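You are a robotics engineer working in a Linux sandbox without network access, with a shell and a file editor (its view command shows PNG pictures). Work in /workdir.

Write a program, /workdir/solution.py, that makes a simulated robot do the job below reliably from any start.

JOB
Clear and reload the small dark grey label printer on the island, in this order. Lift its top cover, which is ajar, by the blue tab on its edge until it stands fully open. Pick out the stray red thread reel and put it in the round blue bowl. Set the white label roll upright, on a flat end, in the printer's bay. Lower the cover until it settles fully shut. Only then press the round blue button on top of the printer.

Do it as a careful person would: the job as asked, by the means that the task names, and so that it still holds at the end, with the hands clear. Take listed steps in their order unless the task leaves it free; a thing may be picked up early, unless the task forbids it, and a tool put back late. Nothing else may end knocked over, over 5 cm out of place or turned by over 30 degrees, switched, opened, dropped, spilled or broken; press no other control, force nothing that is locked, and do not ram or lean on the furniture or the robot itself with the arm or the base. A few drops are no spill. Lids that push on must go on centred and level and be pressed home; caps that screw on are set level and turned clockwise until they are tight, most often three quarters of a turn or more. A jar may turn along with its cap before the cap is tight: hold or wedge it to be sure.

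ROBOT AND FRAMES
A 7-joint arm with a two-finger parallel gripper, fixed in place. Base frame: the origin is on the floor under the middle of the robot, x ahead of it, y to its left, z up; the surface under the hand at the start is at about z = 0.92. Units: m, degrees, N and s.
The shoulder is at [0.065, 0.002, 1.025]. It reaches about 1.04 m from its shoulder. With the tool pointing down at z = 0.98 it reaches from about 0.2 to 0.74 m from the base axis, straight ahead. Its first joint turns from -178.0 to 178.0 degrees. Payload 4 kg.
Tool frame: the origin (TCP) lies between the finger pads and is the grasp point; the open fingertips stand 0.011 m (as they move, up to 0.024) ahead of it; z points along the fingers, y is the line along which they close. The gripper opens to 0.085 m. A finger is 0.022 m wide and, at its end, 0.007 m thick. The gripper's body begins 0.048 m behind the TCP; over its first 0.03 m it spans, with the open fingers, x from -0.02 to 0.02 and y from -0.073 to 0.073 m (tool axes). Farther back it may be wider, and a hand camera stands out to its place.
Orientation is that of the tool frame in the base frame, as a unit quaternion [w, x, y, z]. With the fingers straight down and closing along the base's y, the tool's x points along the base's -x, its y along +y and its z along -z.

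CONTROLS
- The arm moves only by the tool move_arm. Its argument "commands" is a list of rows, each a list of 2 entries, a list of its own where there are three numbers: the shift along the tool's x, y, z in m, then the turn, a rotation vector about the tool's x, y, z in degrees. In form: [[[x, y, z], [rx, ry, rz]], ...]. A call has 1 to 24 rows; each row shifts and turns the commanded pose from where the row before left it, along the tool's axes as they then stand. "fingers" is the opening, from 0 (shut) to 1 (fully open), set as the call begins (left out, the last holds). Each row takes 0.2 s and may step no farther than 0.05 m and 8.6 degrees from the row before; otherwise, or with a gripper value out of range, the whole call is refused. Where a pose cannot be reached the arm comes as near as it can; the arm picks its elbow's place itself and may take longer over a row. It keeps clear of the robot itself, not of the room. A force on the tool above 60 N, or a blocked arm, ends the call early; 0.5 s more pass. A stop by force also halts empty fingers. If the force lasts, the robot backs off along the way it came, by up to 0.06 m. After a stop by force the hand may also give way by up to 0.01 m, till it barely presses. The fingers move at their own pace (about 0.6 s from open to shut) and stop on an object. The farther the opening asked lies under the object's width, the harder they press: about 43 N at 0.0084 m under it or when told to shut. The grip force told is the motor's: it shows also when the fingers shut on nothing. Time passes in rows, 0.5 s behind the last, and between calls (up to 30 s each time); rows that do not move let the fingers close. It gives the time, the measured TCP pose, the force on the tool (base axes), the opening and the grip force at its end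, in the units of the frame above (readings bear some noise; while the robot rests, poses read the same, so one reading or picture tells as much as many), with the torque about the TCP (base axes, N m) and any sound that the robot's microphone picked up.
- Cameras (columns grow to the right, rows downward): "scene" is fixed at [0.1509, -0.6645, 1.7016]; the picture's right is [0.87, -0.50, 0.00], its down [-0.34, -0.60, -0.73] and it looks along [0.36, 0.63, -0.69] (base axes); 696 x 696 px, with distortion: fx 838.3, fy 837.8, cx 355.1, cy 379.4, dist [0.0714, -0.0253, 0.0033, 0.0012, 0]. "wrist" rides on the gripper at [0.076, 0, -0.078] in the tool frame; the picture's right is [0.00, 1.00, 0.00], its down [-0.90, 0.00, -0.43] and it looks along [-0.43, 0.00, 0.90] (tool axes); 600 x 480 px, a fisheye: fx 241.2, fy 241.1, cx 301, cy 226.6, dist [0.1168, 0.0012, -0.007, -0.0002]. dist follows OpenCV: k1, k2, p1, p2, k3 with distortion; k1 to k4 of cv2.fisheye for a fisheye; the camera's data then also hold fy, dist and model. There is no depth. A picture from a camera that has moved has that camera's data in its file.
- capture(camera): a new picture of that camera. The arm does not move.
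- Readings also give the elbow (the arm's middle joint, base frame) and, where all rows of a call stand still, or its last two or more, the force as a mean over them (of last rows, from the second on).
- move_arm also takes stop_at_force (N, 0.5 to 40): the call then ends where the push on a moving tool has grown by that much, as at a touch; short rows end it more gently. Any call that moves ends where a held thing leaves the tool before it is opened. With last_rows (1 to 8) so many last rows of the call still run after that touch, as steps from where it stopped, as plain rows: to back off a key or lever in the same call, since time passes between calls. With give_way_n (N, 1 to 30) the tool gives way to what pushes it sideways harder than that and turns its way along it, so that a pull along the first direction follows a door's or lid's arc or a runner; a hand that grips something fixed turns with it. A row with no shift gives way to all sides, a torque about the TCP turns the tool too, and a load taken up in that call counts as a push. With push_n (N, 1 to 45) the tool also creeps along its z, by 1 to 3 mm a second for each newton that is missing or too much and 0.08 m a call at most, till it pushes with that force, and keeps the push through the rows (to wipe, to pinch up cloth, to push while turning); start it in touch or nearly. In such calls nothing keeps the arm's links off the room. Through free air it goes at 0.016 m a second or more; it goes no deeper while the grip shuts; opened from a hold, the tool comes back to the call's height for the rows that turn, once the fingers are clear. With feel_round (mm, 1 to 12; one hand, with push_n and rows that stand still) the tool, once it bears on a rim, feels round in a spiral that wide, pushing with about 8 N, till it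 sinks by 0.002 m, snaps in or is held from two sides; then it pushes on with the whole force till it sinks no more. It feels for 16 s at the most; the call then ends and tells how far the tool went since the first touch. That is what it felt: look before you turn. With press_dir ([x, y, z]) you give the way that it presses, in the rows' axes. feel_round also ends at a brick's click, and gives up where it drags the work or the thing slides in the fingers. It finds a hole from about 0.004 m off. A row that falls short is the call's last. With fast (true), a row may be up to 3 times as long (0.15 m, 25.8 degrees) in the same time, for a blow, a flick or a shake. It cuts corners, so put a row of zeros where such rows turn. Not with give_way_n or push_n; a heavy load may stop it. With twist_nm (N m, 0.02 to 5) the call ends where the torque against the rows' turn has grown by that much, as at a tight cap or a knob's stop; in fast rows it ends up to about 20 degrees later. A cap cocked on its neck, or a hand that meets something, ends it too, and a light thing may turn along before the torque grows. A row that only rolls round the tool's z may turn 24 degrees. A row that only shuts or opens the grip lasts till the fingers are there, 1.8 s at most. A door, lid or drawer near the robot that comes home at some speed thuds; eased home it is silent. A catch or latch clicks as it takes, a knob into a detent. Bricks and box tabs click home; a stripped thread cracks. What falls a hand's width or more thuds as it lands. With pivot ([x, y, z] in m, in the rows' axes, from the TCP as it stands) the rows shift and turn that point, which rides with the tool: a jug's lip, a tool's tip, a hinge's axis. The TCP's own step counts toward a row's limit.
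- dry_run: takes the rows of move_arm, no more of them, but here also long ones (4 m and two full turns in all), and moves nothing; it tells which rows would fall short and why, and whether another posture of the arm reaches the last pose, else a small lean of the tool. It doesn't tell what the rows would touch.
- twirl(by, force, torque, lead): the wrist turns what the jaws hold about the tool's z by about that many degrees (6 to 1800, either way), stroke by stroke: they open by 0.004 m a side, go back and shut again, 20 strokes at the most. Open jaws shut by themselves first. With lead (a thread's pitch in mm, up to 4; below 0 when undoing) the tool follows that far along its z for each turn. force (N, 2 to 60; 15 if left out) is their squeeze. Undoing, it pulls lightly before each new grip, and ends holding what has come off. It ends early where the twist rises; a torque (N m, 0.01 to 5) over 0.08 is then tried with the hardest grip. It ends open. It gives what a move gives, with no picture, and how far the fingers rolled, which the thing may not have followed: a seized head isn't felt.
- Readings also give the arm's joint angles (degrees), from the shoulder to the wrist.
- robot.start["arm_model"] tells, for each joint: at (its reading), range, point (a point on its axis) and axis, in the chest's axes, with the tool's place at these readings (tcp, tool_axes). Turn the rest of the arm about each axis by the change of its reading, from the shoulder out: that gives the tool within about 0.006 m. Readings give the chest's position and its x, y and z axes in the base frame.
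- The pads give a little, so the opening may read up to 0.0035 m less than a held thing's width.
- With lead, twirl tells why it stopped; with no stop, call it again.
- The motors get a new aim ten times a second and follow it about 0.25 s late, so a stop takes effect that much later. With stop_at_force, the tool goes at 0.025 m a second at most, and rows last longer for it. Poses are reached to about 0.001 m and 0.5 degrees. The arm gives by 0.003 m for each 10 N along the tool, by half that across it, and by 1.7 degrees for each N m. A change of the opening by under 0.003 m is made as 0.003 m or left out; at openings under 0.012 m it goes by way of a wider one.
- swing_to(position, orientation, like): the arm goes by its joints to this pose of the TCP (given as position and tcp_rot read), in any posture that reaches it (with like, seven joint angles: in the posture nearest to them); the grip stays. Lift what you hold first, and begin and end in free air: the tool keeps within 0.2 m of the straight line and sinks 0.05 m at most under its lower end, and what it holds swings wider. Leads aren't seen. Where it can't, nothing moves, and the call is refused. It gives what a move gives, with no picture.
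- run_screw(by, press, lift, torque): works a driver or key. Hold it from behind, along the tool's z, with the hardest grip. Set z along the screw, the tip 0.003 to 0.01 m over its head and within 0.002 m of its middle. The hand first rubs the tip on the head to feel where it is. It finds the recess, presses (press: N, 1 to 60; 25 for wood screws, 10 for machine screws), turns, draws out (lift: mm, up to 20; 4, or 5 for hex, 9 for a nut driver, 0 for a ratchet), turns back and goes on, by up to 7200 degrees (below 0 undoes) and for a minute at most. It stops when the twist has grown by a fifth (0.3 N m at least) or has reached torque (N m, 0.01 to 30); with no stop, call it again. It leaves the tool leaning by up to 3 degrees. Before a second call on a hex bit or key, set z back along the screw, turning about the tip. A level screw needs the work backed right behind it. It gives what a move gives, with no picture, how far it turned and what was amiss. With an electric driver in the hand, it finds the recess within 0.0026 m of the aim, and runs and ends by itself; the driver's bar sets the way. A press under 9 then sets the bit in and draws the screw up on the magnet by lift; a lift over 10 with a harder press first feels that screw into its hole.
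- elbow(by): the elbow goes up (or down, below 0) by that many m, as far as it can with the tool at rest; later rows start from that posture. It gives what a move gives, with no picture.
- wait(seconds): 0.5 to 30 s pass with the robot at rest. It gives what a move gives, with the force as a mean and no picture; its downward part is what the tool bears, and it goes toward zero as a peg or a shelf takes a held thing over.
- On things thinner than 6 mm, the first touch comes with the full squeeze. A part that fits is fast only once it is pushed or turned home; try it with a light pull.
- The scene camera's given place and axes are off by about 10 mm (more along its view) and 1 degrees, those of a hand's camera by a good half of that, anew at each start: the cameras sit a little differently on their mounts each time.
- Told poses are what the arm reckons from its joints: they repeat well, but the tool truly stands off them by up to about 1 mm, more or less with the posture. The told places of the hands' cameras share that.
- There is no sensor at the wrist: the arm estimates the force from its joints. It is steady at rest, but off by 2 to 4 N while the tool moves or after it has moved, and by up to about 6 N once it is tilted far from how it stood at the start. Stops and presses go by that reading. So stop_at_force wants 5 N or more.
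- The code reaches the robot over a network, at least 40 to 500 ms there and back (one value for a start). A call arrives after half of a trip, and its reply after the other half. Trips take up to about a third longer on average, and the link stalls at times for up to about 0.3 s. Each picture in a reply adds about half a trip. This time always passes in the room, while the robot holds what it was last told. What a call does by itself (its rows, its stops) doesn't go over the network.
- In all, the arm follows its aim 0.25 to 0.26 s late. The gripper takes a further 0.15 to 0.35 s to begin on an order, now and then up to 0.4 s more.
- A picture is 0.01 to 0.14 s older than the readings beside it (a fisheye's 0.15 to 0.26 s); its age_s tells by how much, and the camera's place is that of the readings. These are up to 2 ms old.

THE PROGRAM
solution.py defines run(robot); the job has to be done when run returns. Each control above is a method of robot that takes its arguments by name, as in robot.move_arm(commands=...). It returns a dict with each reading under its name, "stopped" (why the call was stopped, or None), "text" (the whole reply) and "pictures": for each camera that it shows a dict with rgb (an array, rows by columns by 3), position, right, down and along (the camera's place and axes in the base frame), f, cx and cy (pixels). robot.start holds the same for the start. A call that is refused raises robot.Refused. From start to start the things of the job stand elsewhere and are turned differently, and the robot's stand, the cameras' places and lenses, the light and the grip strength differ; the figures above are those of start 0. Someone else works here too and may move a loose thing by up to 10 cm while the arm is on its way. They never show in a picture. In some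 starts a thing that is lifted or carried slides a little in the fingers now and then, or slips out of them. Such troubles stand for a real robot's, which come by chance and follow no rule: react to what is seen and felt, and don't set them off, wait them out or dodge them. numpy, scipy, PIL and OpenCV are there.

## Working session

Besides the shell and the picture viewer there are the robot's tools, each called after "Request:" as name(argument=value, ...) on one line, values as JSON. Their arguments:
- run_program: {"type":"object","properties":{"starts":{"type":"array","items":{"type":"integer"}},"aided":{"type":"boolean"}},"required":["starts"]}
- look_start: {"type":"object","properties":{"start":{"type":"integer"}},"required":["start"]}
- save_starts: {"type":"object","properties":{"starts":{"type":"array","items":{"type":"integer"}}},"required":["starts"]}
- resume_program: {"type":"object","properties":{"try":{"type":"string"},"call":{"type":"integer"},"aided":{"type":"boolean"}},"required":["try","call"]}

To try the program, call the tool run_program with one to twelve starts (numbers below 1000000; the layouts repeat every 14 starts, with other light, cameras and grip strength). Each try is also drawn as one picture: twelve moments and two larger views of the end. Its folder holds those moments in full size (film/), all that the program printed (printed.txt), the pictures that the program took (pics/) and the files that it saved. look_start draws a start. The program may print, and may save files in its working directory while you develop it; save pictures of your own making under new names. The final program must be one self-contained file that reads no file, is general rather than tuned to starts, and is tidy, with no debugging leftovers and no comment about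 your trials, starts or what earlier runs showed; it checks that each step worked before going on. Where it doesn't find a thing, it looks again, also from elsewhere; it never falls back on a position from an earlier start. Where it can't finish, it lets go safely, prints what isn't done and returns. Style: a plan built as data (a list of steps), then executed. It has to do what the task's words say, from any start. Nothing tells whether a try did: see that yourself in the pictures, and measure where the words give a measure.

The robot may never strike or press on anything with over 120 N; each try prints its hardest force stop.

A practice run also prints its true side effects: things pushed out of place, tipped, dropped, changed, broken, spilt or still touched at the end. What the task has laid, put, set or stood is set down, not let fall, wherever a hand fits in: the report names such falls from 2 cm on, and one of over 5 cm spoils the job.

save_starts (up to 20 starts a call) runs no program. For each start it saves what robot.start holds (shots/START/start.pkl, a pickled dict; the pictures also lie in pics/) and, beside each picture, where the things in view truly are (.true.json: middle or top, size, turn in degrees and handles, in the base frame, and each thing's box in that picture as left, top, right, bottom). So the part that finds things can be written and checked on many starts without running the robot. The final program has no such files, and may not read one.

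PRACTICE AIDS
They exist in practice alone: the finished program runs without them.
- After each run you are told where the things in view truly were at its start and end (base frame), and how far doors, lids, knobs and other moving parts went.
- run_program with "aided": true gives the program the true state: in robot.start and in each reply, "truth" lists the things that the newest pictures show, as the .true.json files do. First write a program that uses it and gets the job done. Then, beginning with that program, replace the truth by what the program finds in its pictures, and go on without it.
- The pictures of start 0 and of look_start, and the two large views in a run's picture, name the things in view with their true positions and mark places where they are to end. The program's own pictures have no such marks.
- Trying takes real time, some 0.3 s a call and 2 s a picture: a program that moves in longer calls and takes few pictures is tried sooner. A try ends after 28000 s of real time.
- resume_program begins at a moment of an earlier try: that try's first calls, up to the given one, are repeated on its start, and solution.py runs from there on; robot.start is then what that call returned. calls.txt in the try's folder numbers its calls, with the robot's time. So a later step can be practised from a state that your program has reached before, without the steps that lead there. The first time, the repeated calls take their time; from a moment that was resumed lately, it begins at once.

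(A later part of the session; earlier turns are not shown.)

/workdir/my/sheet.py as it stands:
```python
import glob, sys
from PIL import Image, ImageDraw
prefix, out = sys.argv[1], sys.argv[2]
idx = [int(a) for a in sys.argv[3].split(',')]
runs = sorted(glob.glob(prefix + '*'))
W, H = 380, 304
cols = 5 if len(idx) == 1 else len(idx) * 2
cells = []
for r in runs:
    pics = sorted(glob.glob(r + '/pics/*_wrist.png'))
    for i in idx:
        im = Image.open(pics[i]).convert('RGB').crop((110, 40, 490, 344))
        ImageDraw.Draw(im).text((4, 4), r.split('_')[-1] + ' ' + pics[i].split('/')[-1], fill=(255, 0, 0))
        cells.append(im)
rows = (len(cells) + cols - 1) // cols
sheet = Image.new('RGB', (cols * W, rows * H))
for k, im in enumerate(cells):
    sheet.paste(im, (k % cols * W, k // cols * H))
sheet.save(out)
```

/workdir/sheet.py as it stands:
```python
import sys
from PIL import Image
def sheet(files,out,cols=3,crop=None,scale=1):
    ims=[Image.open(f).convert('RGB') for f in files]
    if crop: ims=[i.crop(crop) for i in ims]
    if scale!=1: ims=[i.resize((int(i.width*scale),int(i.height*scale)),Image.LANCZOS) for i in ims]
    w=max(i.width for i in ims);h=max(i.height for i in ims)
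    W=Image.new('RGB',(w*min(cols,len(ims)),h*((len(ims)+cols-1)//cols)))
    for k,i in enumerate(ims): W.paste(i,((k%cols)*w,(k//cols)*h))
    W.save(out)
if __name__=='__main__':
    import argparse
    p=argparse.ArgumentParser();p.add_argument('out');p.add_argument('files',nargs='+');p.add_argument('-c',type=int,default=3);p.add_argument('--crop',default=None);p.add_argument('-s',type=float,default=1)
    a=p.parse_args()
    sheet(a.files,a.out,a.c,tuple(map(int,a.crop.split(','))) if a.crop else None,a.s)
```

View /workdir/my/sheet_roll.png

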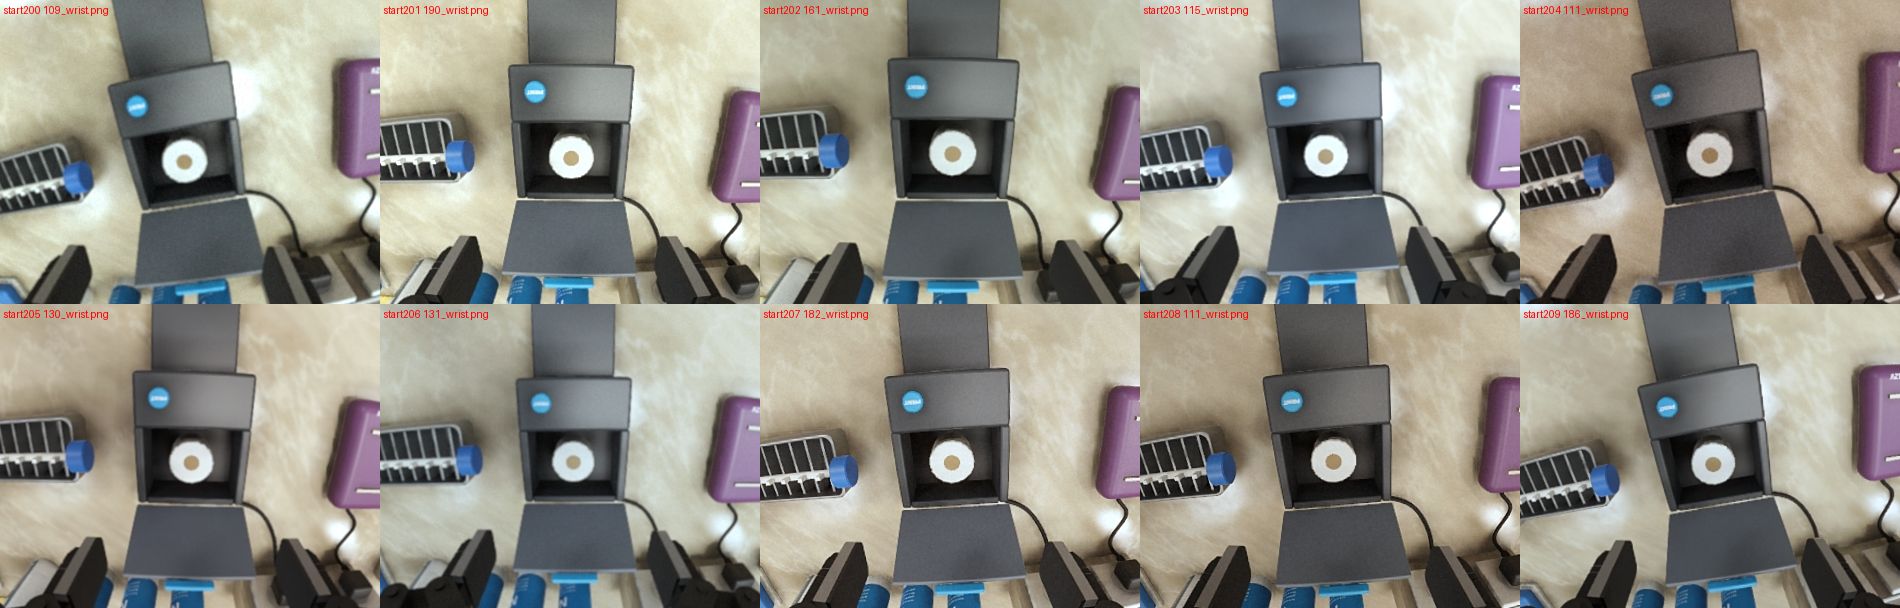

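View /workdir/my/sheet_end.png

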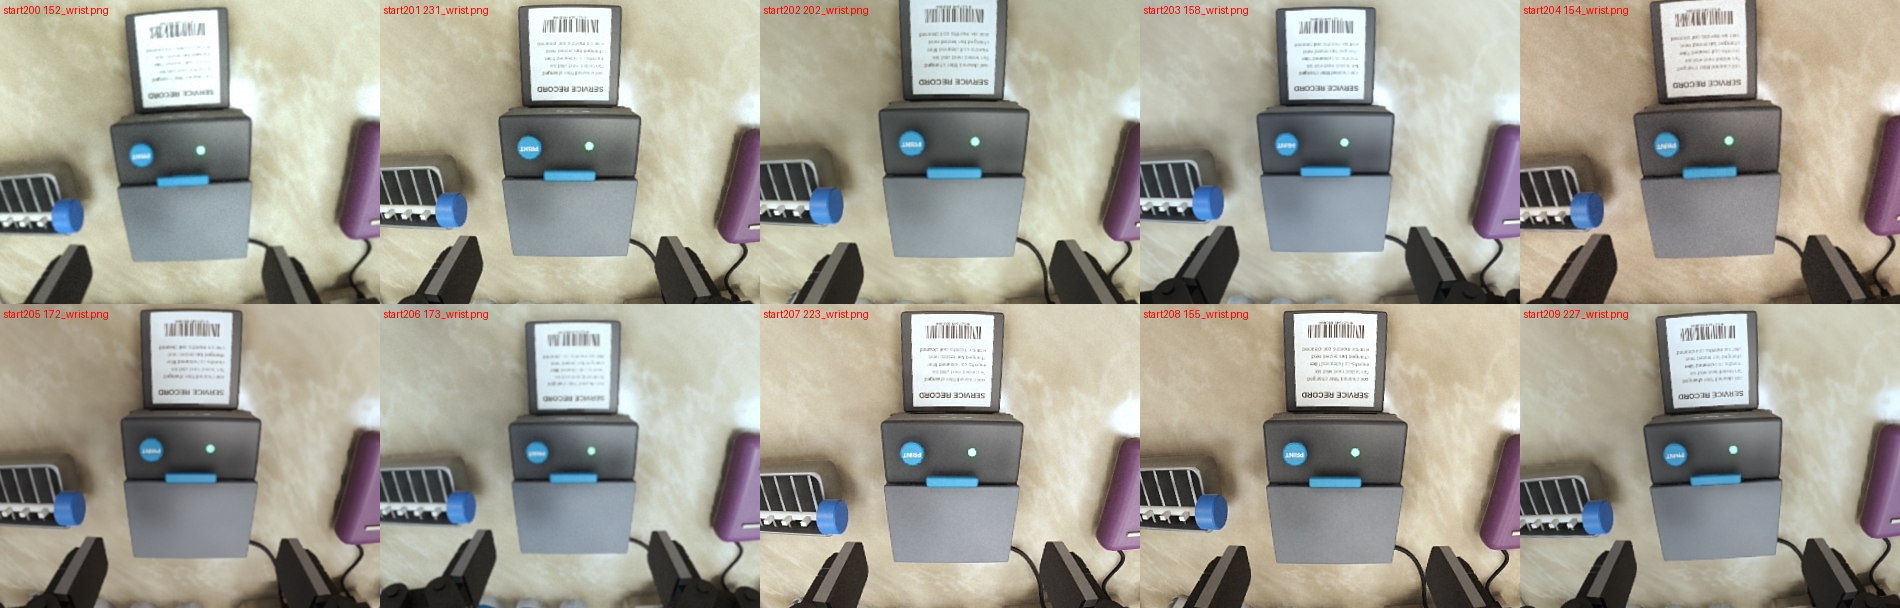

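View /workdir/runs/024_start202/film.png

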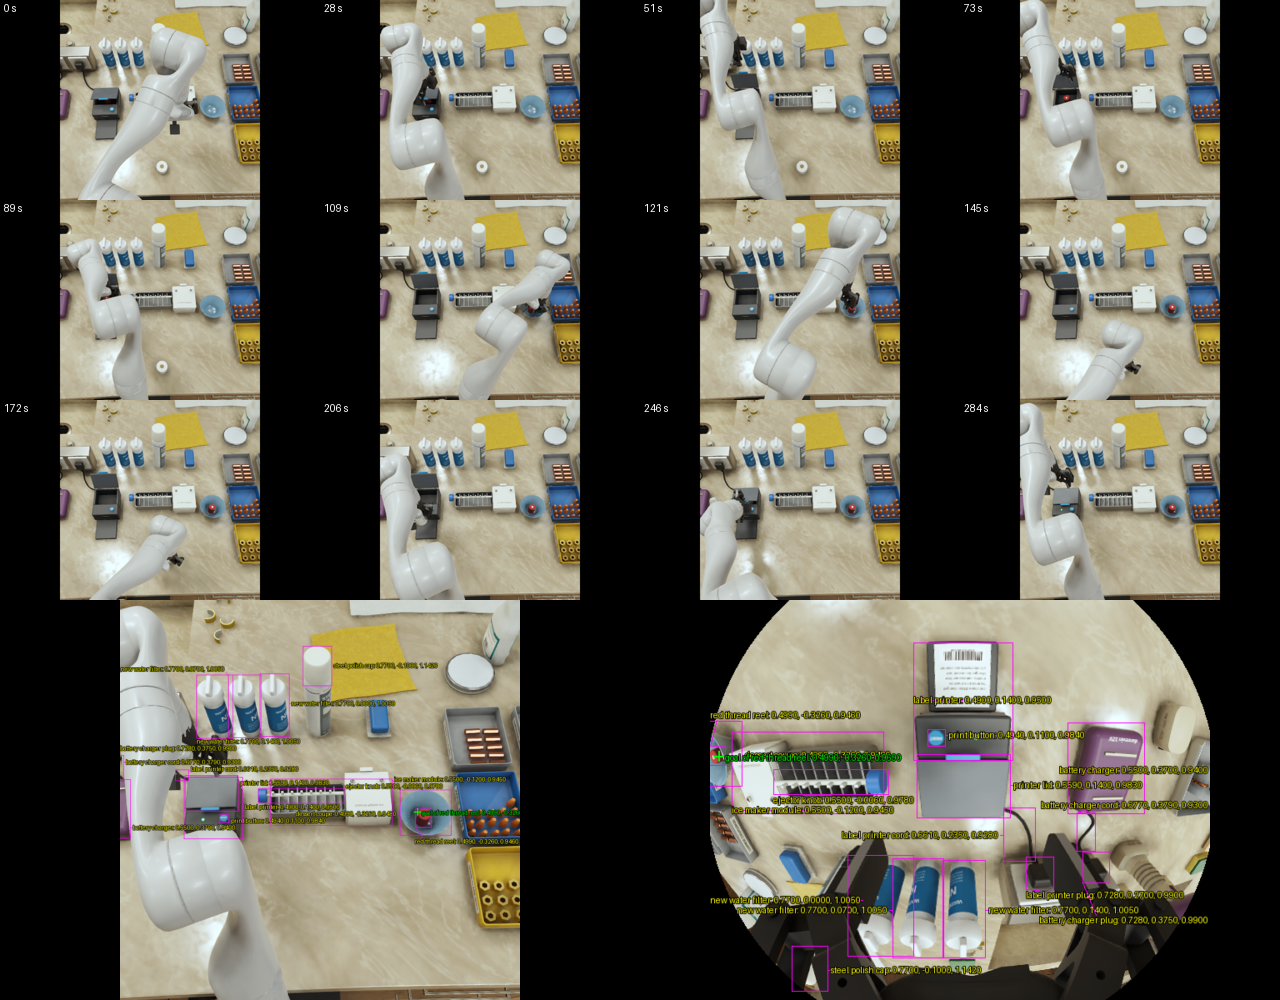

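Request:
run_program(starts=[210,211,212,213,314,415,516,617,718,819])

```text
start 210: the program ran to its end; ended at 286 s after 194 calls; force stops 0; side effects: none; picture: runs/025_start210/film.png
truly, at the start (base frame, m): printer lid middle [0.562, 0.09, 1.001], turned to 25.0 degrees (shut 0.0, open 110.0); red thread reel middle [0.557, 0.09, 0.952], turned 0.0 degrees; dessert coupe middle [0.55, -0.37, 0.948], turned 0.0 degrees; label roll middle [0.212, -0.228, 0.94], turned -171.0 degrees; print button middle [0.494, 0.06, 0.984], slid to -0.0 (shut 0.0, open 0.003); module cover middle [0.554, -0.255, 0.972], turned to -0.0 degrees (shut 0.0, open 120.0); ejector knob middle [0.55, -0.056, 0.978], turned to 0.0 degrees (shut 0.0, open 360.0); right module screw middle [0.58, -0.222, 0.977], turned to -0.0 degrees (shut 0.0, open 1080.0); ice maker module middle [0.55, -0.17, 0.945], turned 90.0 degrees; left module screw middle [0.58, -0.288, 0.977], turned to -0.0 degrees (shut 0.0, open 1080.0); spare flare nut middle [0.342, -0.485, 0.932], turned -10.0 degrees; spare flare nut middle [0.311, -0.485, 0.932], turned 1.0 degrees; label printer middle [0.49, 0.09, 0.95], turned -90.0 degrees; spare flare nut middle [0.279, -0.485, 0.932], turned -14.0 degrees; wire nut middle [0.463, -0.481, 0.937], turned -12.0 degrees; spare flare nut middle [0.341, -0.515, 0.932], turned 4.0 degrees
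truly, at the end (base frame, m): printer lid middle [0.558, 0.089, 0.983], turned to -0.0 degrees (shut 0.0, open 110.0); red thread reel middle [0.55, -0.369, 0.946], turned -51.0 degrees; dessert coupe middle [0.55, -0.37, 0.948], turned 0.0 degrees; print button middle [0.494, 0.059, 0.984], slid to -0.0 (shut 0.0, open 0.003); label printer middle [0.49, 0.089, 0.95], turned -90.0 degrees; ejector knob middle [0.55, -0.056, 0.978], turned to 0.0 degrees (shut 0.0, open 360.0); label printer cord middle [0.661, 0.185, 0.928]; label printer plug middle [0.728, 0.22, 0.99], turned -90.0 degrees; new water filter middle [0.77, 0.09, 1.005], turned 0.0 degrees; new water filter middle [0.77, 0.02, 1.005], turned 0.0 degrees; battery charger middle [0.55, 0.32, 0.94], turned -90.0 degrees; new water filter middle [0.77, -0.05, 1.005], turned 0.0 degrees; battery charger plug middle [0.728, 0.325, 0.99], turned -90.0 degrees; steel polish cap middle [0.77, -0.15, 1.142], turned -90.0 degrees; ice maker module middle [0.55, -0.17, 0.945], turned 90.0 degrees; battery charger cord middle [0.677, 0.329, 0.93]
truly, parts that move: printer lid turns from 0 (shut) to 110 (open) degrees: 25 at the start, -0 to 110 on the way, -0 at the end; print button slides from 0 (shut) to 3 (open) mm: -0 at the start, -0 to 2.5 on the way, -0 at the end; module cover turns from 0 (shut) to 120 (open) degrees: -0 at the start, -0 to -0 on the way, -0 at the end; ejector knob turns from 0 (shut) to 360 (open) degrees: 0 at the start, 0 to 0 on the way, 0 at the end; right module screw turns from 0 (shut) to 1080 (open) degrees: -0 at the start, -0 to -0 on the way, -0 at the end; left module screw turns from 0 (shut) to 1080 (open) degrees: -0 at the start, -0 to -0 on the way, -0 at the end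; top island storage drawer slides from 0 (shut) to 455 (open) mm: 0 at the start, 0 to 0 on the way, 0 at the end
Trying to put the reel in the bowl: the reel doesn't show where it was.
Trying to put the reel in the bowl: the reel had to be drawn away from the bay's wall first.

start 211: the program ran to its end; ended at 236 s after 132 calls; force stops 0; side effects: none; picture: runs/025_start211/film.png
truly, at the start (base frame, m): printer lid middle [0.612, 0.09, 1.001], turned to 25.0 degrees (shut 0.0, open 110.0); red thread reel middle [0.607, 0.09, 0.952], turned 0.0 degrees; dessert coupe middle [0.6, -0.37, 0.948], turned 0.0 degrees; label roll middle [0.503, -0.337, 0.94], turned -170.0 degrees; print button middle [0.544, 0.06, 0.984], slid to -0.0 (shut 0.0, open 0.003); ejector knob middle [0.6, -0.056, 0.978], turned to 0.0 degrees (shut 0.0, open 360.0); label printer middle [0.54, 0.09, 0.95], turned -90.0 degrees; ice maker module middle [0.6, -0.17, 0.945], turned 90.0 degrees; right module screw middle [0.63, -0.222, 0.977], turned to -0.0 degrees (shut 0.0, open 1080.0); module cover middle [0.604, -0.255, 0.972], turned to -0.0 degrees (shut 0.0, open 120.0); left module screw middle [0.63, -0.288, 0.977], turned to -0.0 degrees (shut 0.0, open 1080.0)
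truly, at the end (base frame, m): printer lid middle [0.608, 0.09, 0.983], turned to -0.0 degrees (shut 0.0, open 110.0); red thread reel middle [0.6, -0.369, 0.946], turned -49.0 degrees; dessert coupe middle [0.6, -0.37, 0.948], turned 0.0 degrees; print button middle [0.544, 0.06, 0.984], slid to -0.0 (shut 0.0, open 0.003); label printer middle [0.54, 0.09, 0.95], turned -90.0 degrees; ejector knob middle [0.6, -0.056, 0.978], turned to 0.0 degrees (shut 0.0, open 360.0); label printer cord middle [0.711, 0.185, 0.928]; label printer plug middle [0.778, 0.22, 0.99], turned -90.0 degrees; new water filter middle [0.82, 0.09, 1.005], turned 0.0 degrees; new water filter middle [0.82, 0.02, 1.005], turned 0.0 degrees; battery charger middle [0.6, 0.32, 0.94], turned -90.0 degrees; new water filter middle [0.82, -0.05, 1.005], turned 0.0 degrees; battery charger plug middle [0.778, 0.325, 0.99], turned -90.0 degrees; steel polish cap middle [0.82, -0.15, 1.142], turned -90.0 degrees; ice maker module middle [0.6, -0.17, 0.945], turned 90.0 degrees; battery charger cord middle [0.727, 0.329, 0.93]
truly, parts that move: printer lid turns from 0 (shut) to 110 (open) degrees: 25 at the start, -0 to 110 on the way, -0 at the end; print button slides from 0 (shut) to 3 (open) mm: -0 at the start, -0 to 2.6 on the way, -0 at the end; ejector knob turns from 0 (shut) to 360 (open) degrees: 0 at the start, 0 to 0 on the way, 0 at the end; right module screw turns from 0 (shut) to 1080 (open) degrees: -0 at the start, -0 to -0 on the way, -0 at the end; module cover turns from 0 (shut) to 120 (open) degrees: -0 at the start, -0 to -0 on the way, -0 at the end; left module screw turns from 0 (shut) to 1080 (open) degrees: -0 at the start, -0 to -0 on the way, -0 at the end

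start 212: the program ran to its end; ended at 232 s after 131 calls; force stops 0; side effects: none; picture: runs/025_start212/film.png
truly, at the start (base frame, m): printer lid middle [0.612, 0.09, 1.001], turned to 25.0 degrees (shut 0.0, open 110.0); red thread reel middle [0.607, 0.09, 0.952], turned 0.0 degrees; dessert coupe middle [0.6, -0.37, 0.948], turned 0.0 degrees; label roll middle [0.47, -0.11, 0.94], turned 114.0 degrees; print button middle [0.544, 0.06, 0.984], slid to -0.0 (shut 0.0, open 0.003); ejector knob middle [0.6, -0.056, 0.978], turned to 0.0 degrees (shut 0.0, open 360.0); ice maker module middle [0.6, -0.17, 0.945], turned 90.0 degrees; module cover middle [0.604, -0.255, 0.972], turned to -0.0 degrees (shut 0.0, open 120.0); right module screw middle [0.63, -0.222, 0.977], turned to -0.0 degrees (shut 0.0, open 1080.0); label printer middle [0.54, 0.09, 0.95], turned -90.0 degrees; left module screw middle [0.63, -0.288, 0.977], turned to -0.0 degrees (shut 0.0, open 1080.0)
truly, at the end (base frame, m): printer lid middle [0.608, 0.09, 0.983], turned to -0.0 degrees (shut 0.0, open 110.0); red thread reel middle [0.599, -0.369, 0.946], turned -48.0 degrees; dessert coupe middle [0.6, -0.37, 0.948], turned 0.0 degrees; print button middle [0.544, 0.06, 0.984], slid to -0.0 (shut 0.0, open 0.003); label printer middle [0.54, 0.09, 0.95], turned -90.0 degrees; ejector knob middle [0.6, -0.056, 0.978], turned to 0.0 degrees (shut 0.0, open 360.0); label printer cord middle [0.711, 0.185, 0.928]; label printer plug middle [0.778, 0.22, 0.99], turned -90.0 degrees; new water filter middle [0.82, 0.09, 1.005], turned 0.0 degrees; new water filter middle [0.82, 0.02, 1.005], turned 0.0 degrees; battery charger middle [0.6, 0.32,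 0.94], turned -90.0 degrees; new water filter middle [0.82, -0.05, 1.005], turned 0.0 degrees; battery charger plug middle [0.778, 0.325, 0.99], turned -90.0 degrees; steel polish cap middle [0.82, -0.15, 1.142], turned -90.0 degrees; ice maker module middle [0.6, -0.17, 0.945], turned 90.0 degrees; battery charger cord middle [0.727, 0.329, 0.93]
truly, parts that move: printer lid turns from 0 (shut) to 110 (open) degrees: 25 at the start, -0 to 110 on the way, -0 at the end; print button slides from 0 (shut) to 3 (open) mm: -0 at the start, -0 to 1.7 on the way, -0 at the end; ejector knob turns from 0 (shut) to 360 (open) degrees: 0 at the start, 0 to 0 on the way, 0 at the end; module cover turns from 0 (shut) to 120 (open) degrees: -0 at the start, -0 to -0 on the way, -0 at the end; right module screw turns from 0 (shut) to 1080 (open) degrees: -0 at the start, -0 to -0 on the way, -0 at the end; left module screw turns from 0 (shut) to 1080 (open) degrees: -0 at the start, -0 to -0 on the way, -0 at the end; top island storage drawer slides from 0 (shut) to 455 (open) mm: 0 at the start, 0 to 0 on the way, 0 at the end

start 213: the program ran to its end; ended at 359 s after 240 calls; force stops 0; side effects: none; picture: runs/025_start213/film.png
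truly, at the start (base frame, m): printer lid middle [0.612, 0.09, 1.001], turned to 25.0 degrees (shut 0.0, open 110.0); red thread reel middle [0.607, 0.09, 0.952], turned 0.0 degrees; dessert coupe middle [0.551, -0.389, 0.948], turned -172.0 degrees; label roll middle [0.379, -0.082, 0.94], turned -168.0 degrees; print button middle [0.544, 0.06, 0.984], slid to -0.0 (shut 0.0, open 0.003); label printer middle [0.54, 0.09, 0.95], turned -90.0 degrees; ejector knob middle [0.6, -0.056, 0.978], turned to 0.0 degrees (shut 0.0, open 360.0); ice maker module middle [0.6, -0.17, 0.945], turned 90.0 degrees; right module screw middle [0.63, -0.222, 0.977], turned to -0.0 degrees (shut 0.0, open 1080.0); module cover middle [0.604, -0.255, 0.972], turned to -0.0 degrees (shut 0.0, open 120.0); battery charger middle [0.6, 0.32, 0.94], turned -90.0 degrees; label printer cord middle [0.711, 0.185, 0.928]
truly, at the end (base frame, m): printer lid middle [0.604, 0.091, 0.983], turned to -0.0 degrees (shut 0.0, open 110.0); red thread reel middle [0.55, -0.39, 0.946], turned -42.0 degrees; dessert coupe middle [0.551, -0.389, 0.948], turned -172.0 degrees; print button middle [0.539, 0.06, 0.984], slid to -0.0 (shut 0.0, open 0.003); label printer middle [0.535, 0.09, 0.95], turned -90.0 degrees; ejector knob middle [0.6, -0.056, 0.978], turned to 0.0 degrees (shut 0.0, open 360.0); label printer cord middle [0.709, 0.185, 0.928]; label printer plug middle [0.778, 0.22, 0.99], turned -90.0 degrees; new water filter middle [0.82, 0.09, 1.005], turned 0.0 degrees; new water filter middle [0.82, 0.02, 1.005], turned 0.0 degrees; battery charger middle [0.6, 0.32, 0.94], turned -90.0 degrees; new water filter middle [0.82, -0.05, 1.005], turned 0.0 degrees; battery charger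 plug middle [0.778, 0.325, 0.99], turned -90.0 degrees; ice maker module middle [0.6, -0.17, 0.945], turned 90.0 degrees; steel polish cap middle [0.82, -0.15, 1.142], turned -90.0 degrees; right module screw middle [0.63, -0.222, 0.977], turned to -0.0 degrees (shut 0.0, open 1080.0)
truly, parts that move: printer lid turns from 0 (shut) to 110 (open) degrees: 25 at the start, -0 to 110 on the way, -0 at the end; print button slides from 0 (shut) to 3 (open) mm: -0 at the start, -0 to 2.7 on the way, -0 at the end; ejector knob turns from 0 (shut) to 360 (open) degrees: 0 at the start, 0 to 0 on the way, 0 at the end; right module screw turns from 0 (shut) to 1080 (open) degrees: -0 at the start, -0 to -0 on the way, -0 at the end; module cover turns from 0 (shut) to 120 (open) degrees: -0 at the start, -0 to -0 on the way, -0 at the end; left module screw turns from 0 (shut) to 1080 (open) degrees: -0 at the start, -0 to -0 on the way, -0 at the end; top island storage drawer slides from 0 (shut) to 455 (open) mm: 0 at the start, 0 to 0 on the way, 0 at the end
Trying to put the reel in the bowl: the reel doesn't show where it was.
Trying to put the reel in the bowl: the fingers didn't get hold of the reel.
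Trying to put the reel in the bowl: the reel had to be drawn away from the bay's wall first.

start 314: the program ran to its end; ended at 313 s after 197 calls; force stops 0; side effects: none; picture: runs/025_start314/film.png
truly, at the start (base frame, m): printer lid middle [0.562, 0.14, 1.001], turned to 25.0 degrees (shut 0.0, open 110.0); red thread reel middle [0.557, 0.14, 0.952], turned 0.0 degrees; dessert coupe middle [0.499, -0.326, 0.948], turned 90.0 degrees; label roll middle [0.25, -0.097, 0.94], turned 75.0 degrees; printer roll bay top [0.557, 0.14, 0.932], turned -90.0 degrees; print button middle [0.494, 0.11, 0.984], slid to -0.0 (shut 0.0, open 0.003); ejector knob middle [0.55, -0.006, 0.978], turned to 0.0 degrees (shut 0.0, open 360.0); module cover middle [0.554, -0.205, 0.972], turned to -0.0 degrees (shut 0.0, open 120.0); right module screw middle [0.58, -0.172, 0.977], turned to -0.0 degrees (shut 0.0, open 1080.0); ice maker module middle [0.55, -0.12, 0.945], turned 90.0 degrees; left module screw middle [0.58, -0.238, 0.977], turned to -0.0 degrees (shut 0.0, open 1080.0); label printer middle [0.49, 0.14, 0.95], turned -90.0 degrees; steel polish cap middle [0.77, -0.1, 1.142], turned -90.0 degrees; spare flare nut middle [0.342, -0.435, 0.932], turned -10.0 degrees; spare flare nut middle [0.311, -0.435, 0.932], turned 1.0 degrees; wire nut middle [0.463, -0.431, 0.937], turned -12.0 degrees
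truly, at the end (base frame, m): printer lid middle [0.555, 0.142, 0.983], turned to -0.0 degrees (shut 0.0, open 110.0); red thread reel middle [0.5, -0.324, 0.946], turned -55.0 degrees; dessert coupe middle [0.499, -0.326, 0.948], turned 91.0 degrees; label roll middle [0.555, 0.143, 0.952], turned 108.0 degrees; print button middle [0.491, 0.112, 0.984], slid to -0.0 (shut 0.0, open 0.003); label printer middle [0.487, 0.142, 0.95], turned -90.0 degrees; ejector knob middle [0.55, -0.006, 0.978], turned to 0.0 degrees (shut 0.0, open 360.0); label printer cord middle [0.659, 0.236, 0.928]; label printer plug middle [0.728, 0.27, 0.99], turned -90.0 degrees; new water filter middle [0.77, 0.14, 1.005], turned 0.0 degrees; new water filter middle [0.77, 0.07, 1.005], turned 0.0 degrees; battery charger middle [0.55, 0.37, 0.94], turned -90.0 degrees; new water filter middle [0.77, 0.0, 1.005], turned 0.0 degrees; battery charger plug middle [0.728, 0.375, 0.99], turned -90.0 degrees; ice maker module middle [0.55, -0.12, 0.945], turned 90.0 degrees; steel polish cap middle [0.77, -0.1, 1.142], turned -90.0 degrees
truly, parts that move: printer lid turns from 0 (shut) to 110 (open) degrees: 25 at the start, -0 to 110 on the way, -0 at the end; print button slides from 0 (shut) to 3 (open) mm: -0 at the start, -0 to 2.5 on the way, -0 at the end; ejector knob turns from 0 (shut) to 360 (open) degrees: 0 at the start, 0 to 0 on the way, 0 at the end; module cover turns from 0 (shut) to 120 (open) degrees: -0 at the start, -0 to -0 on the way, -0 at the end; right module screw turns from 0 (shut) to 1080 (open) degrees: -0 at the start, -0 to -0 on the way, -0 at the end; left module screw turns from 0 (shut) to 1080 (open) degrees: -0 at the start, -0 to -0 on the way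, -0 at the end
Trying to put the reel in the bowl: the reel doesn't show where it was.
Trying to put the reel in the bowl: the reel had to be drawn away from the bay's wall first.

start 415: the program ran to its end; ended at 375 s after 197 calls; force stops 0; side effects: none; picture: runs/025_start415/film.png
truly, at the start (base frame, m): printer lid middle [0.562, 0.14, 1.001], turned to 25.0 degrees (shut 0.0, open 110.0); red thread reel middle [0.557, 0.14, 0.952], turned 0.0 degrees; dessert coupe middle [0.514, -0.342, 0.948], turned -87.0 degrees; label roll middle [0.189, -0.397, 0.94], turned 49.0 degrees; print button middle [0.494, 0.11, 0.984], slid to -0.0 (shut 0.0, open 0.003); module cover middle [0.554, -0.205, 0.972], turned to -0.0 degrees (shut 0.0, open 120.0); right module screw middle [0.58, -0.172, 0.977], turned to -0.0 degrees (shut 0.0, open 1080.0); left module screw middle [0.58, -0.238, 0.977], turned to -0.0 degrees (shut 0.0, open 1080.0); ice maker module middle [0.55, -0.12, 0.945], turned 90.0 degrees; ejector knob middle [0.55, -0.006, 0.978], turned to 0.0 degrees (shut 0.0, open 360.0); spare flare nut middle [0.342, -0.435, 0.932], turned -10.0 degrees; spare flare nut middle [0.311, -0.435, 0.932], turned 1.0 degrees; spare flare nut middle [0.279, -0.435, 0.932], turned -14.0 degrees; wire nut middle [0.463, -0.431, 0.937], turned -12.0 degrees; spare flare nut middle [0.341, -0.465, 0.932], turned 4.0 degrees; wire nut middle [0.484, -0.431, 0.937], turned 5.0 degrees
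truly, at the end (base frame, m): printer lid middle [0.556, 0.142, 0.983], turned to -0.0 degrees (shut 0.0, open 110.0); red thread reel middle [0.513, -0.342, 0.946], turned -55.0 degrees; dessert coupe middle [0.514, -0.342, 0.948], turned -87.0 degrees; print button middle [0.491, 0.111, 0.984], slid to -0.0 (shut 0.0, open 0.003); label printer middle [0.487, 0.141, 0.95], turned -90.0 degrees; ejector knob middle [0.55, -0.006, 0.978], turned to 0.0 degrees (shut 0.0, open 360.0); label printer cord middle [0.659, 0.236, 0.928]; label printer plug middle [0.728, 0.27, 0.99], turned -90.0 degrees; new water filter middle [0.77, 0.14, 1.005], turned 0.0 degrees; new water filter middle [0.77, 0.07, 1.005], turned 0.0 degrees; battery charger middle [0.55, 0.37, 0.94], turned -90.0 degrees; new water filter middle [0.77, 0.0, 1.005], turned 0.0 degrees; battery charger plug middle [0.728, 0.375, 0.99], turned -90.0 degrees; ice maker module middle [0.55, -0.12, 0.945], turned 90.0 degrees; steel polish cap middle [0.77, -0.1, 1.142], turned -90.0 degrees; battery charger cord middle [0.677, 0.379, 0.93]
truly, parts that move: printer lid turns from 0 (shut) to 110 (open) degrees: 25 at the start, -0 to 110 on the way, -0 at the end; print button slides from 0 (shut) to 3 (open) mm: -0 at the start, -0 to 2.7 on the way, -0 at the end; module cover turns from 0 (shut) to 120 (open) degrees: -0 at the start, -0 to -0 on the way, -0 at the end; right module screw turns from 0 (shut) to 1080 (open) degrees: -0 at the start, -0 to -0 on the way, -0 at the end; left module screw turns from 0 (shut) to 1080 (open) degrees: -0 at the start, -0 to -0 on the way, -0 at the end; ejector knob turns from 0 (shut) to 360 (open) degrees: 0 at the start, 0 to 0 on the way, 0 at the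 end; top island storage drawer slides from 0 (shut) to 455 (open) mm: 0 at the start, 0 to 0 on the way, 0 at the end
Trying to put the reel in the bowl: the reel doesn't show where it was.
Trying to put the reel in the bowl: the reel had to be drawn away from the bay's wall first.

start 516: the program ran to its end; ended at 202 s after 132 calls; force stops 0; side effects: none; picture: runs/025_start516/film.png
truly, at the start (base frame, m): printer lid middle [0.562, 0.09, 1.001], turned to 25.0 degrees (shut 0.0, open 110.0); red thread reel middle [0.557, 0.09, 0.952], turned 0.0 degrees; dessert coupe middle [0.55, -0.37, 0.948], turned 0.0 degrees; label roll middle [0.373, -0.115, 0.94], turned -119.0 degrees; print button middle [0.494, 0.06, 0.984], slid to -0.0 (shut 0.0, open 0.003); label printer middle [0.49, 0.09, 0.95], turned -90.0 degrees; battery charger middle [0.55, 0.32, 0.94], turned -90.0 degrees; spare battery middle [0.465, 0.45, 0.941], turned 0.0 degrees
truly, at the end (base frame, m): printer lid middle [0.558, 0.09, 0.983], turned to -0.0 degrees (shut 0.0, open 110.0); red thread reel middle [0.549, -0.369, 0.946], turned -52.0 degrees; dessert coupe middle [0.55, -0.37, 0.948], turned 0.0 degrees; print button middle [0.494, 0.06, 0.984], slid to -0.0 (shut 0.0, open 0.003); label printer middle [0.49, 0.09, 0.95], turned -90.0 degrees; ejector knob middle [0.55, -0.056, 0.978], turned to 0.0 degrees (shut 0.0, open 360.0); label printer cord middle [0.661, 0.185, 0.928]; label printer plug middle [0.728, 0.22, 0.99], turned -90.0 degrees; new water filter middle [0.77, 0.09, 1.005], turned 0.0 degrees; new water filter middle [0.77, 0.02, 1.005], turned 0.0 degrees; battery charger middle [0.55, 0.32, 0.94], turned -90.0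 degrees; new water filter middle [0.77, -0.05, 1.005], turned 0.0 degrees; battery charger plug middle [0.728, 0.325, 0.99], turned -90.0 degrees; steel polish cap middle [0.77, -0.15, 1.142], turned -90.0 degrees; ice maker module middle [0.55, -0.17, 0.945], turned 90.0 degrees; right module screw middle [0.58, -0.222, 0.977], turned to -0.0 degrees (shut 0.0, open 1080.0)
truly, parts that move: printer lid turns from 0 (shut) to 110 (open) degrees: 25 at the start, -0 to 110 on the way, -0 at the end; print button slides from 0 (shut) to 3 (open) mm: -0 at the start, -0 to 2.6 on the way, -0 at the end; ejector knob turns from 0 (shut) to 360 (open) degrees: 0 at the start, 0 to 0 on the way, 0 at the end; right module screw turns from 0 (shut) to 1080 (open) degrees: -0 at the start, -0 to -0 on the way, -0 at the end; module cover turns from 0 (shut) to 120 (open) degrees: -0 at the start, -0 to -0 on the way, -0 at the end; left module screw turns from 0 (shut) to 1080 (open) degrees: -0 at the start, -0 to -0 on the way, -0 at the end; top island storage drawer slides from 0 (shut) to 455 (open) mm: 0 at the start, 0 to 0 on the way, 0 at the end

start 617: the program ran to its end; ended at 227 s after 129 calls; force stops 0; side effects: none; picture: runs/025_start617/film.png
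truly, at the start (base frame, m): printer lid middle [0.612, 0.09, 1.001], turned to 25.0 degrees (shut 0.0, open 110.0); red thread reel middle [0.607, 0.09, 0.952], turned 0.0 degrees; dessert coupe middle [0.6, -0.37, 0.948], turned 0.0 degrees; label roll middle [0.503, -0.337, 0.94], turned -170.0 degrees; printer roll bay top [0.607, 0.09, 0.932], turned -90.0 degrees; print button middle [0.544, 0.06, 0.984], slid to -0.0 (shut 0.0, open 0.003); label printer middle [0.54, 0.09, 0.95], turned -90.0 degrees; ejector knob middle [0.6, -0.056, 0.978], turned to 0.0 degrees (shut 0.0, open 360.0); battery charger middle [0.6, 0.32, 0.94], turned -90.0 degrees; ice maker module middle [0.6, -0.17, 0.945], turned 90.0 degrees; label printer cord middle [0.711, 0.185, 0.928]; module cover middle [0.604, -0.255, 0.972], turned to -0.0 degrees (shut 0.0, open 120.0)
truly, at the end (base frame, m): printer lid middle [0.608, 0.09, 0.983], turned to -0.0 degrees (shut 0.0, open 110.0); red thread reel middle [0.6, -0.368, 0.946], turned -48.0 degrees; dessert coupe middle [0.6, -0.37, 0.948], turned 0.0 degrees; label roll middle [0.606, 0.09, 0.952], turned -5.0 degrees; print button middle [0.544, 0.06, 0.984], slid to -0.0 (shut 0.0, open 0.003); label printer middle [0.54, 0.09, 0.95], turned -90.0 degrees; ejector knob middle [0.6, -0.056, 0.978], turned to 0.0 degrees (shut 0.0, open 360.0); label printer cord middle [0.711, 0.185, 0.928]; label printer plug middle [0.778, 0.22, 0.99], turned -90.0 degrees; new water filter middle [0.82, 0.09, 1.005], turned 0.0 degrees; new water filter middle [0.82, 0.02, 1.005], turned 0.0 degrees; battery charger middle [0.6, 0.32, 0.94], turned -90.0 degrees; new water filter middle [0.82, -0.05, 1.005], turned 0.0 degrees;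 battery charger plug middle [0.778, 0.325, 0.99], turned -90.0 degrees; steel polish cap middle [0.82, -0.15, 1.142], turned -90.0 degrees; ice maker module middle [0.6, -0.17, 0.945], turned 90.0 degrees
truly, parts that move: printer lid turns from 0 (shut) to 110 (open) degrees: 25 at the start, -0 to 110 on the way, -0 at the end; print button slides from 0 (shut) to 3 (open) mm: -0 at the start, -0 to 2.6 on the way, -0 at the end; ejector knob turns from 0 (shut) to 360 (open) degrees: 0 at the start, 0 to 0 on the way, 0 at the end; module cover turns from 0 (shut) to 120 (open) degrees: -0 at the start, -0 to -0 on the way, -0 at the end; right module screw turns from 0 (shut) to 1080 (open) degrees: -0 at the start, -0 to -0 on the way, -0 at the end; left module screw turns from 0 (shut) to 1080 (open) degrees: -0 at the start, -0 to -0 on the way, -0 at the end

start 718: the program ran to its end; ended at 212 s after 129 calls; force stops 0; side effects: none; picture: runs/025_start718/film.png
truly, at the start (base frame, m): printer lid middle [0.612, 0.04, 1.001], turned to 25.0 degrees (shut 0.0, open 110.0); red thread reel middle [0.607, 0.04, 0.952], turned 0.0 degrees; dessert coupe middle [0.449, -0.296, 0.948], turned 90.0 degrees; label roll middle [0.376, -0.438, 0.94], turned 86.0 degrees; printer roll bay top [0.607, 0.04, 0.932], turned -90.0 degrees; print button middle [0.544, 0.01, 0.984], slid to -0.0 (shut 0.0, open 0.003); ejector knob middle [0.6, -0.106, 0.978], turned to 0.0 degrees (shut 0.0, open 360.0); label printer middle [0.54, 0.04, 0.95], turned -90.0 degrees; ice maker module middle [0.6, -0.22, 0.945], turned 90.0 degrees; right module screw middle [0.63, -0.272, 0.977], turned to -0.0 degrees (shut 0.0, open 1080.0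); module cover middle [0.604, -0.305, 0.972], turned to -0.0 degrees (shut 0.0, open 120.0); left module screw middle [0.63, -0.338, 0.977], turned to -0.0 degrees (shut 0.0, open 1080.0)
truly, at the end (base frame, m): printer lid middle [0.608, 0.04, 0.983], turned to -0.0 degrees (shut 0.0, open 110.0); red thread reel middle [0.45, -0.297, 0.946], turned -48.0 degrees; dessert coupe middle [0.449, -0.296, 0.948], turned 90.0 degrees; print button middle [0.544, 0.01, 0.984], slid to -0.0 (shut 0.0, open 0.003); label printer middle [0.54, 0.04, 0.95], turned -90.0 degrees; ejector knob middle [0.6, -0.106, 0.978], turned to 0.0 degrees (shut 0.0, open 360.0); label printer cord middle [0.711, 0.135, 0.928]; new water filter middle [0.82, 0.04, 1.005], turned 0.0 degrees; new water filter middle [0.82, -0.03, 1.005], turned 0.0 degrees; battery charger middle [0.6, 0.27, 0.94], turned -90.0 degrees; new water filter middle [0.82, -0.1, 1.005], turned 0.0 degrees; battery charger plug middle [0.778, 0.275, 0.99], turned -90.0 degrees; steel polish cap middle [0.82, -0.2, 1.142], turned -90.0 degrees; ice maker module middle [0.6, -0.22, 0.945], turned 90.0 degrees; battery charger cord middle [0.727, 0.279, 0.93]; right module screw middle [0.63, -0.272, 0.977], turned to -0.0 degrees (shut 0.0, open 1080.0)
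truly, parts that move: printer lid turns from 0 (shut) to 110 (open) degrees: 25 at the start, -0 to 110 on the way, -0 at the end; print button slides from 0 (shut) to 3 (open) mm: -0 at the start, -0 to 2.6 on the way, -0 at the end; ejector knob turns from 0 (shut) to 360 (open) degrees: 0 at the start, 0 to 0 on the way, 0 at the end; right module screw turns from 0 (shut) to 1080 (open) degrees: -0 at the start, -0 to -0 on the way, -0 at the end; module cover turns from 0 (shut) to 120 (open) degrees: -0 at the start, -0 to -0 on the way, -0 at the end; left module screw turns from 0 (shut) to 1080 (open) degrees: -0 at the start, -0 to -0 on the way, -0 at the end; top island storage drawer slides from 0 (shut) to 455 (open) mm: 0 at the start, 0 to 0 on the way, 0 at the end

start 819: the program ran to its end; ended at 219 s after 132 calls; force stops 0; side effects: none; picture: runs/025_start819/film.png
truly, at the start (base frame, m): printer lid middle [0.562, 0.09, 1.001], turned to 25.0 degrees (shut 0.0, open 110.0); red thread reel middle [0.557, 0.09, 0.952], turned 0.0 degrees; dessert coupe middle [0.399, -0.334, 0.948], turned -1.0 degrees; label roll middle [0.236, -0.125, 0.94], turned 152.0 degrees; printer roll bay top [0.557, 0.09, 0.932], turned -90.0 degrees; print button middle [0.494, 0.06, 0.984], slid to -0.0 (shut 0.0, open 0.003); ejector knob middle [0.55, -0.056, 0.978], turned to 0.0 degrees (shut 0.0, open 360.0); label printer middle [0.49, 0.09, 0.95], turned -90.0 degrees; ice maker module middle [0.55, -0.17, 0.945], turned 90.0 degrees; right module screw middle [0.58, -0.222, 0.977], turned to -0.0 degrees (shut 0.0, open 1080.0); module cover middle [0.554, -0.255, 0.972], turned to -0.0 degrees (shut 0.0, open 120.0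); left module screw middle [0.58, -0.288, 0.977], turned to -0.0 degrees (shut 0.0, open 1080.0); new water filter middle [0.77, -0.05, 1.005], turned 0.0 degrees; steel polish middle [0.77, -0.15, 1.02], turned -90.0 degrees; new water filter middle [0.77, 0.02, 1.005], turned 0.0 degrees
truly, at the end (base frame, m): printer lid middle [0.558, 0.09, 0.983], turned to -0.0 degrees (shut 0.0, open 110.0); red thread reel middle [0.399, -0.334, 0.946], turned -59.0 degrees; dessert coupe middle [0.399, -0.334, 0.948], turned -1.0 degrees; print button middle [0.494, 0.06, 0.984], slid to -0.0 (shut 0.0, open 0.003); label printer middle [0.49, 0.09, 0.95], turned -90.0 degrees; ejector knob middle [0.55, -0.056, 0.978], turned to 0.0 degrees (shut 0.0, open 360.0); label printer cord middle [0.661, 0.185, 0.928]; label printer plug middle [0.728, 0.22, 0.99], turned -90.0 degrees; new water filter middle [0.77, 0.09, 1.005], turned 0.0 degrees; new water filter middle [0.77, 0.02, 1.005], turned 0.0 degrees; battery charger middle [0.55, 0.32, 0.94], turned -90.0 degrees; new water filter middle [0.77, -0.05, 1.005], turned 0.0 degrees; battery charger plug middle [0.728, 0.325, 0.99], turned -90.0 degrees; ice maker module middle [0.55, -0.17, 0.945], turned 90.0 degrees; steel polish cap middle [0.77, -0.15, 1.142], turned -90.0 degrees; battery charger cord middle [0.677, 0.329, 0.93]
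truly, parts that move: printer lid turns from 0 (shut) to 110 (open) degrees: 25 at the start, -0 to 110 on the way, -0 at the end; print button slides from 0 (shut) to 3 (open) mm: -0 at the start, -0 to 2.6 on the way, -0 at the end; ejector knob turns from 0 (shut) to 360 (open) degrees: 0 at the start, 0 to 0 on the way, 0 at the end; right module screw turns from 0 (shut) to 1080 (open) degrees: -0 at the start, -0 to -0 on the way, -0 at the end; module cover turns from 0 (shut) to 120 (open) degrees: -0 at the start, -0 to -0 on the way, -0 at the end; left module screw turns from 0 (shut) to 1080 (open) degrees: -0 at the start, -0 to -0 on the way, -0 at the end
```

```bash
cd /workdir; python my/sheet.py runs/025_start my/sheet_roll2.png -9; python my/sheet.py runs/025_start my/sheet_end2.png -1; cmp solution.py runs/025_start819/solution.py && cmp solution.py runs/024_start200/solution.py && echo "same file"; grep -n "open(\|truth\|imwrite\|pickle" solution.py
```

```text
same file
860:    def cover_is_open(self):
```

View /workdir/my/sheet_roll2.png

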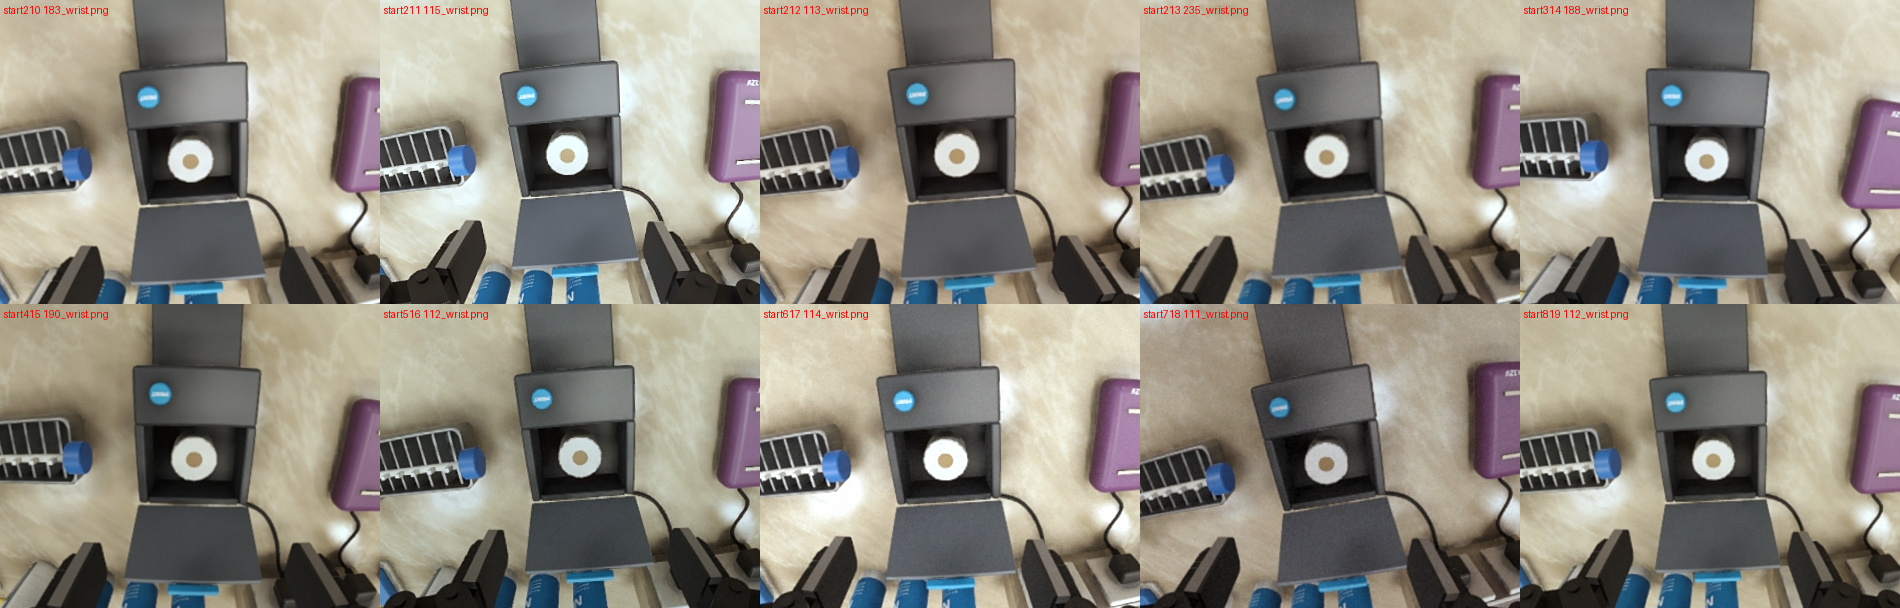

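View /workdir/my/sheet_end2.png

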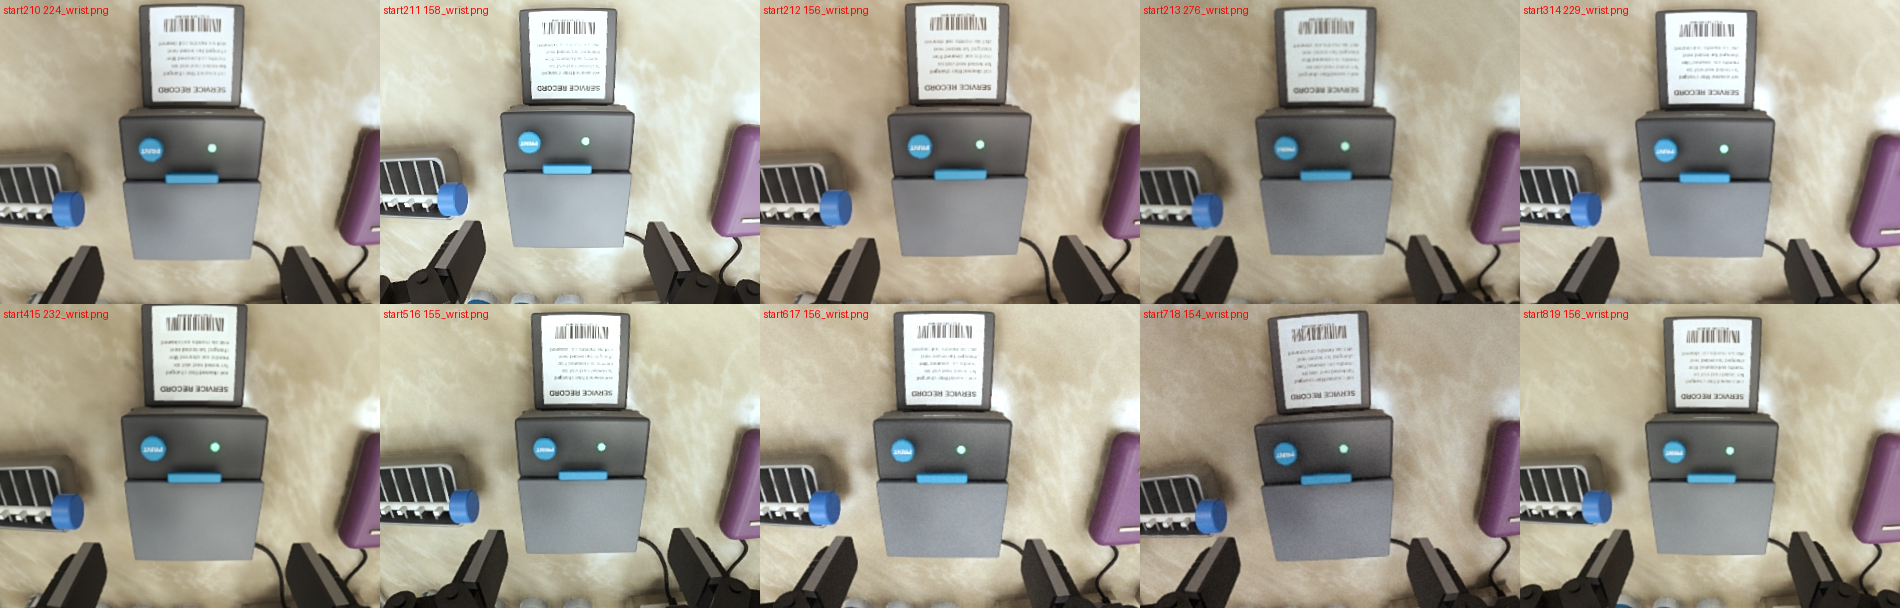

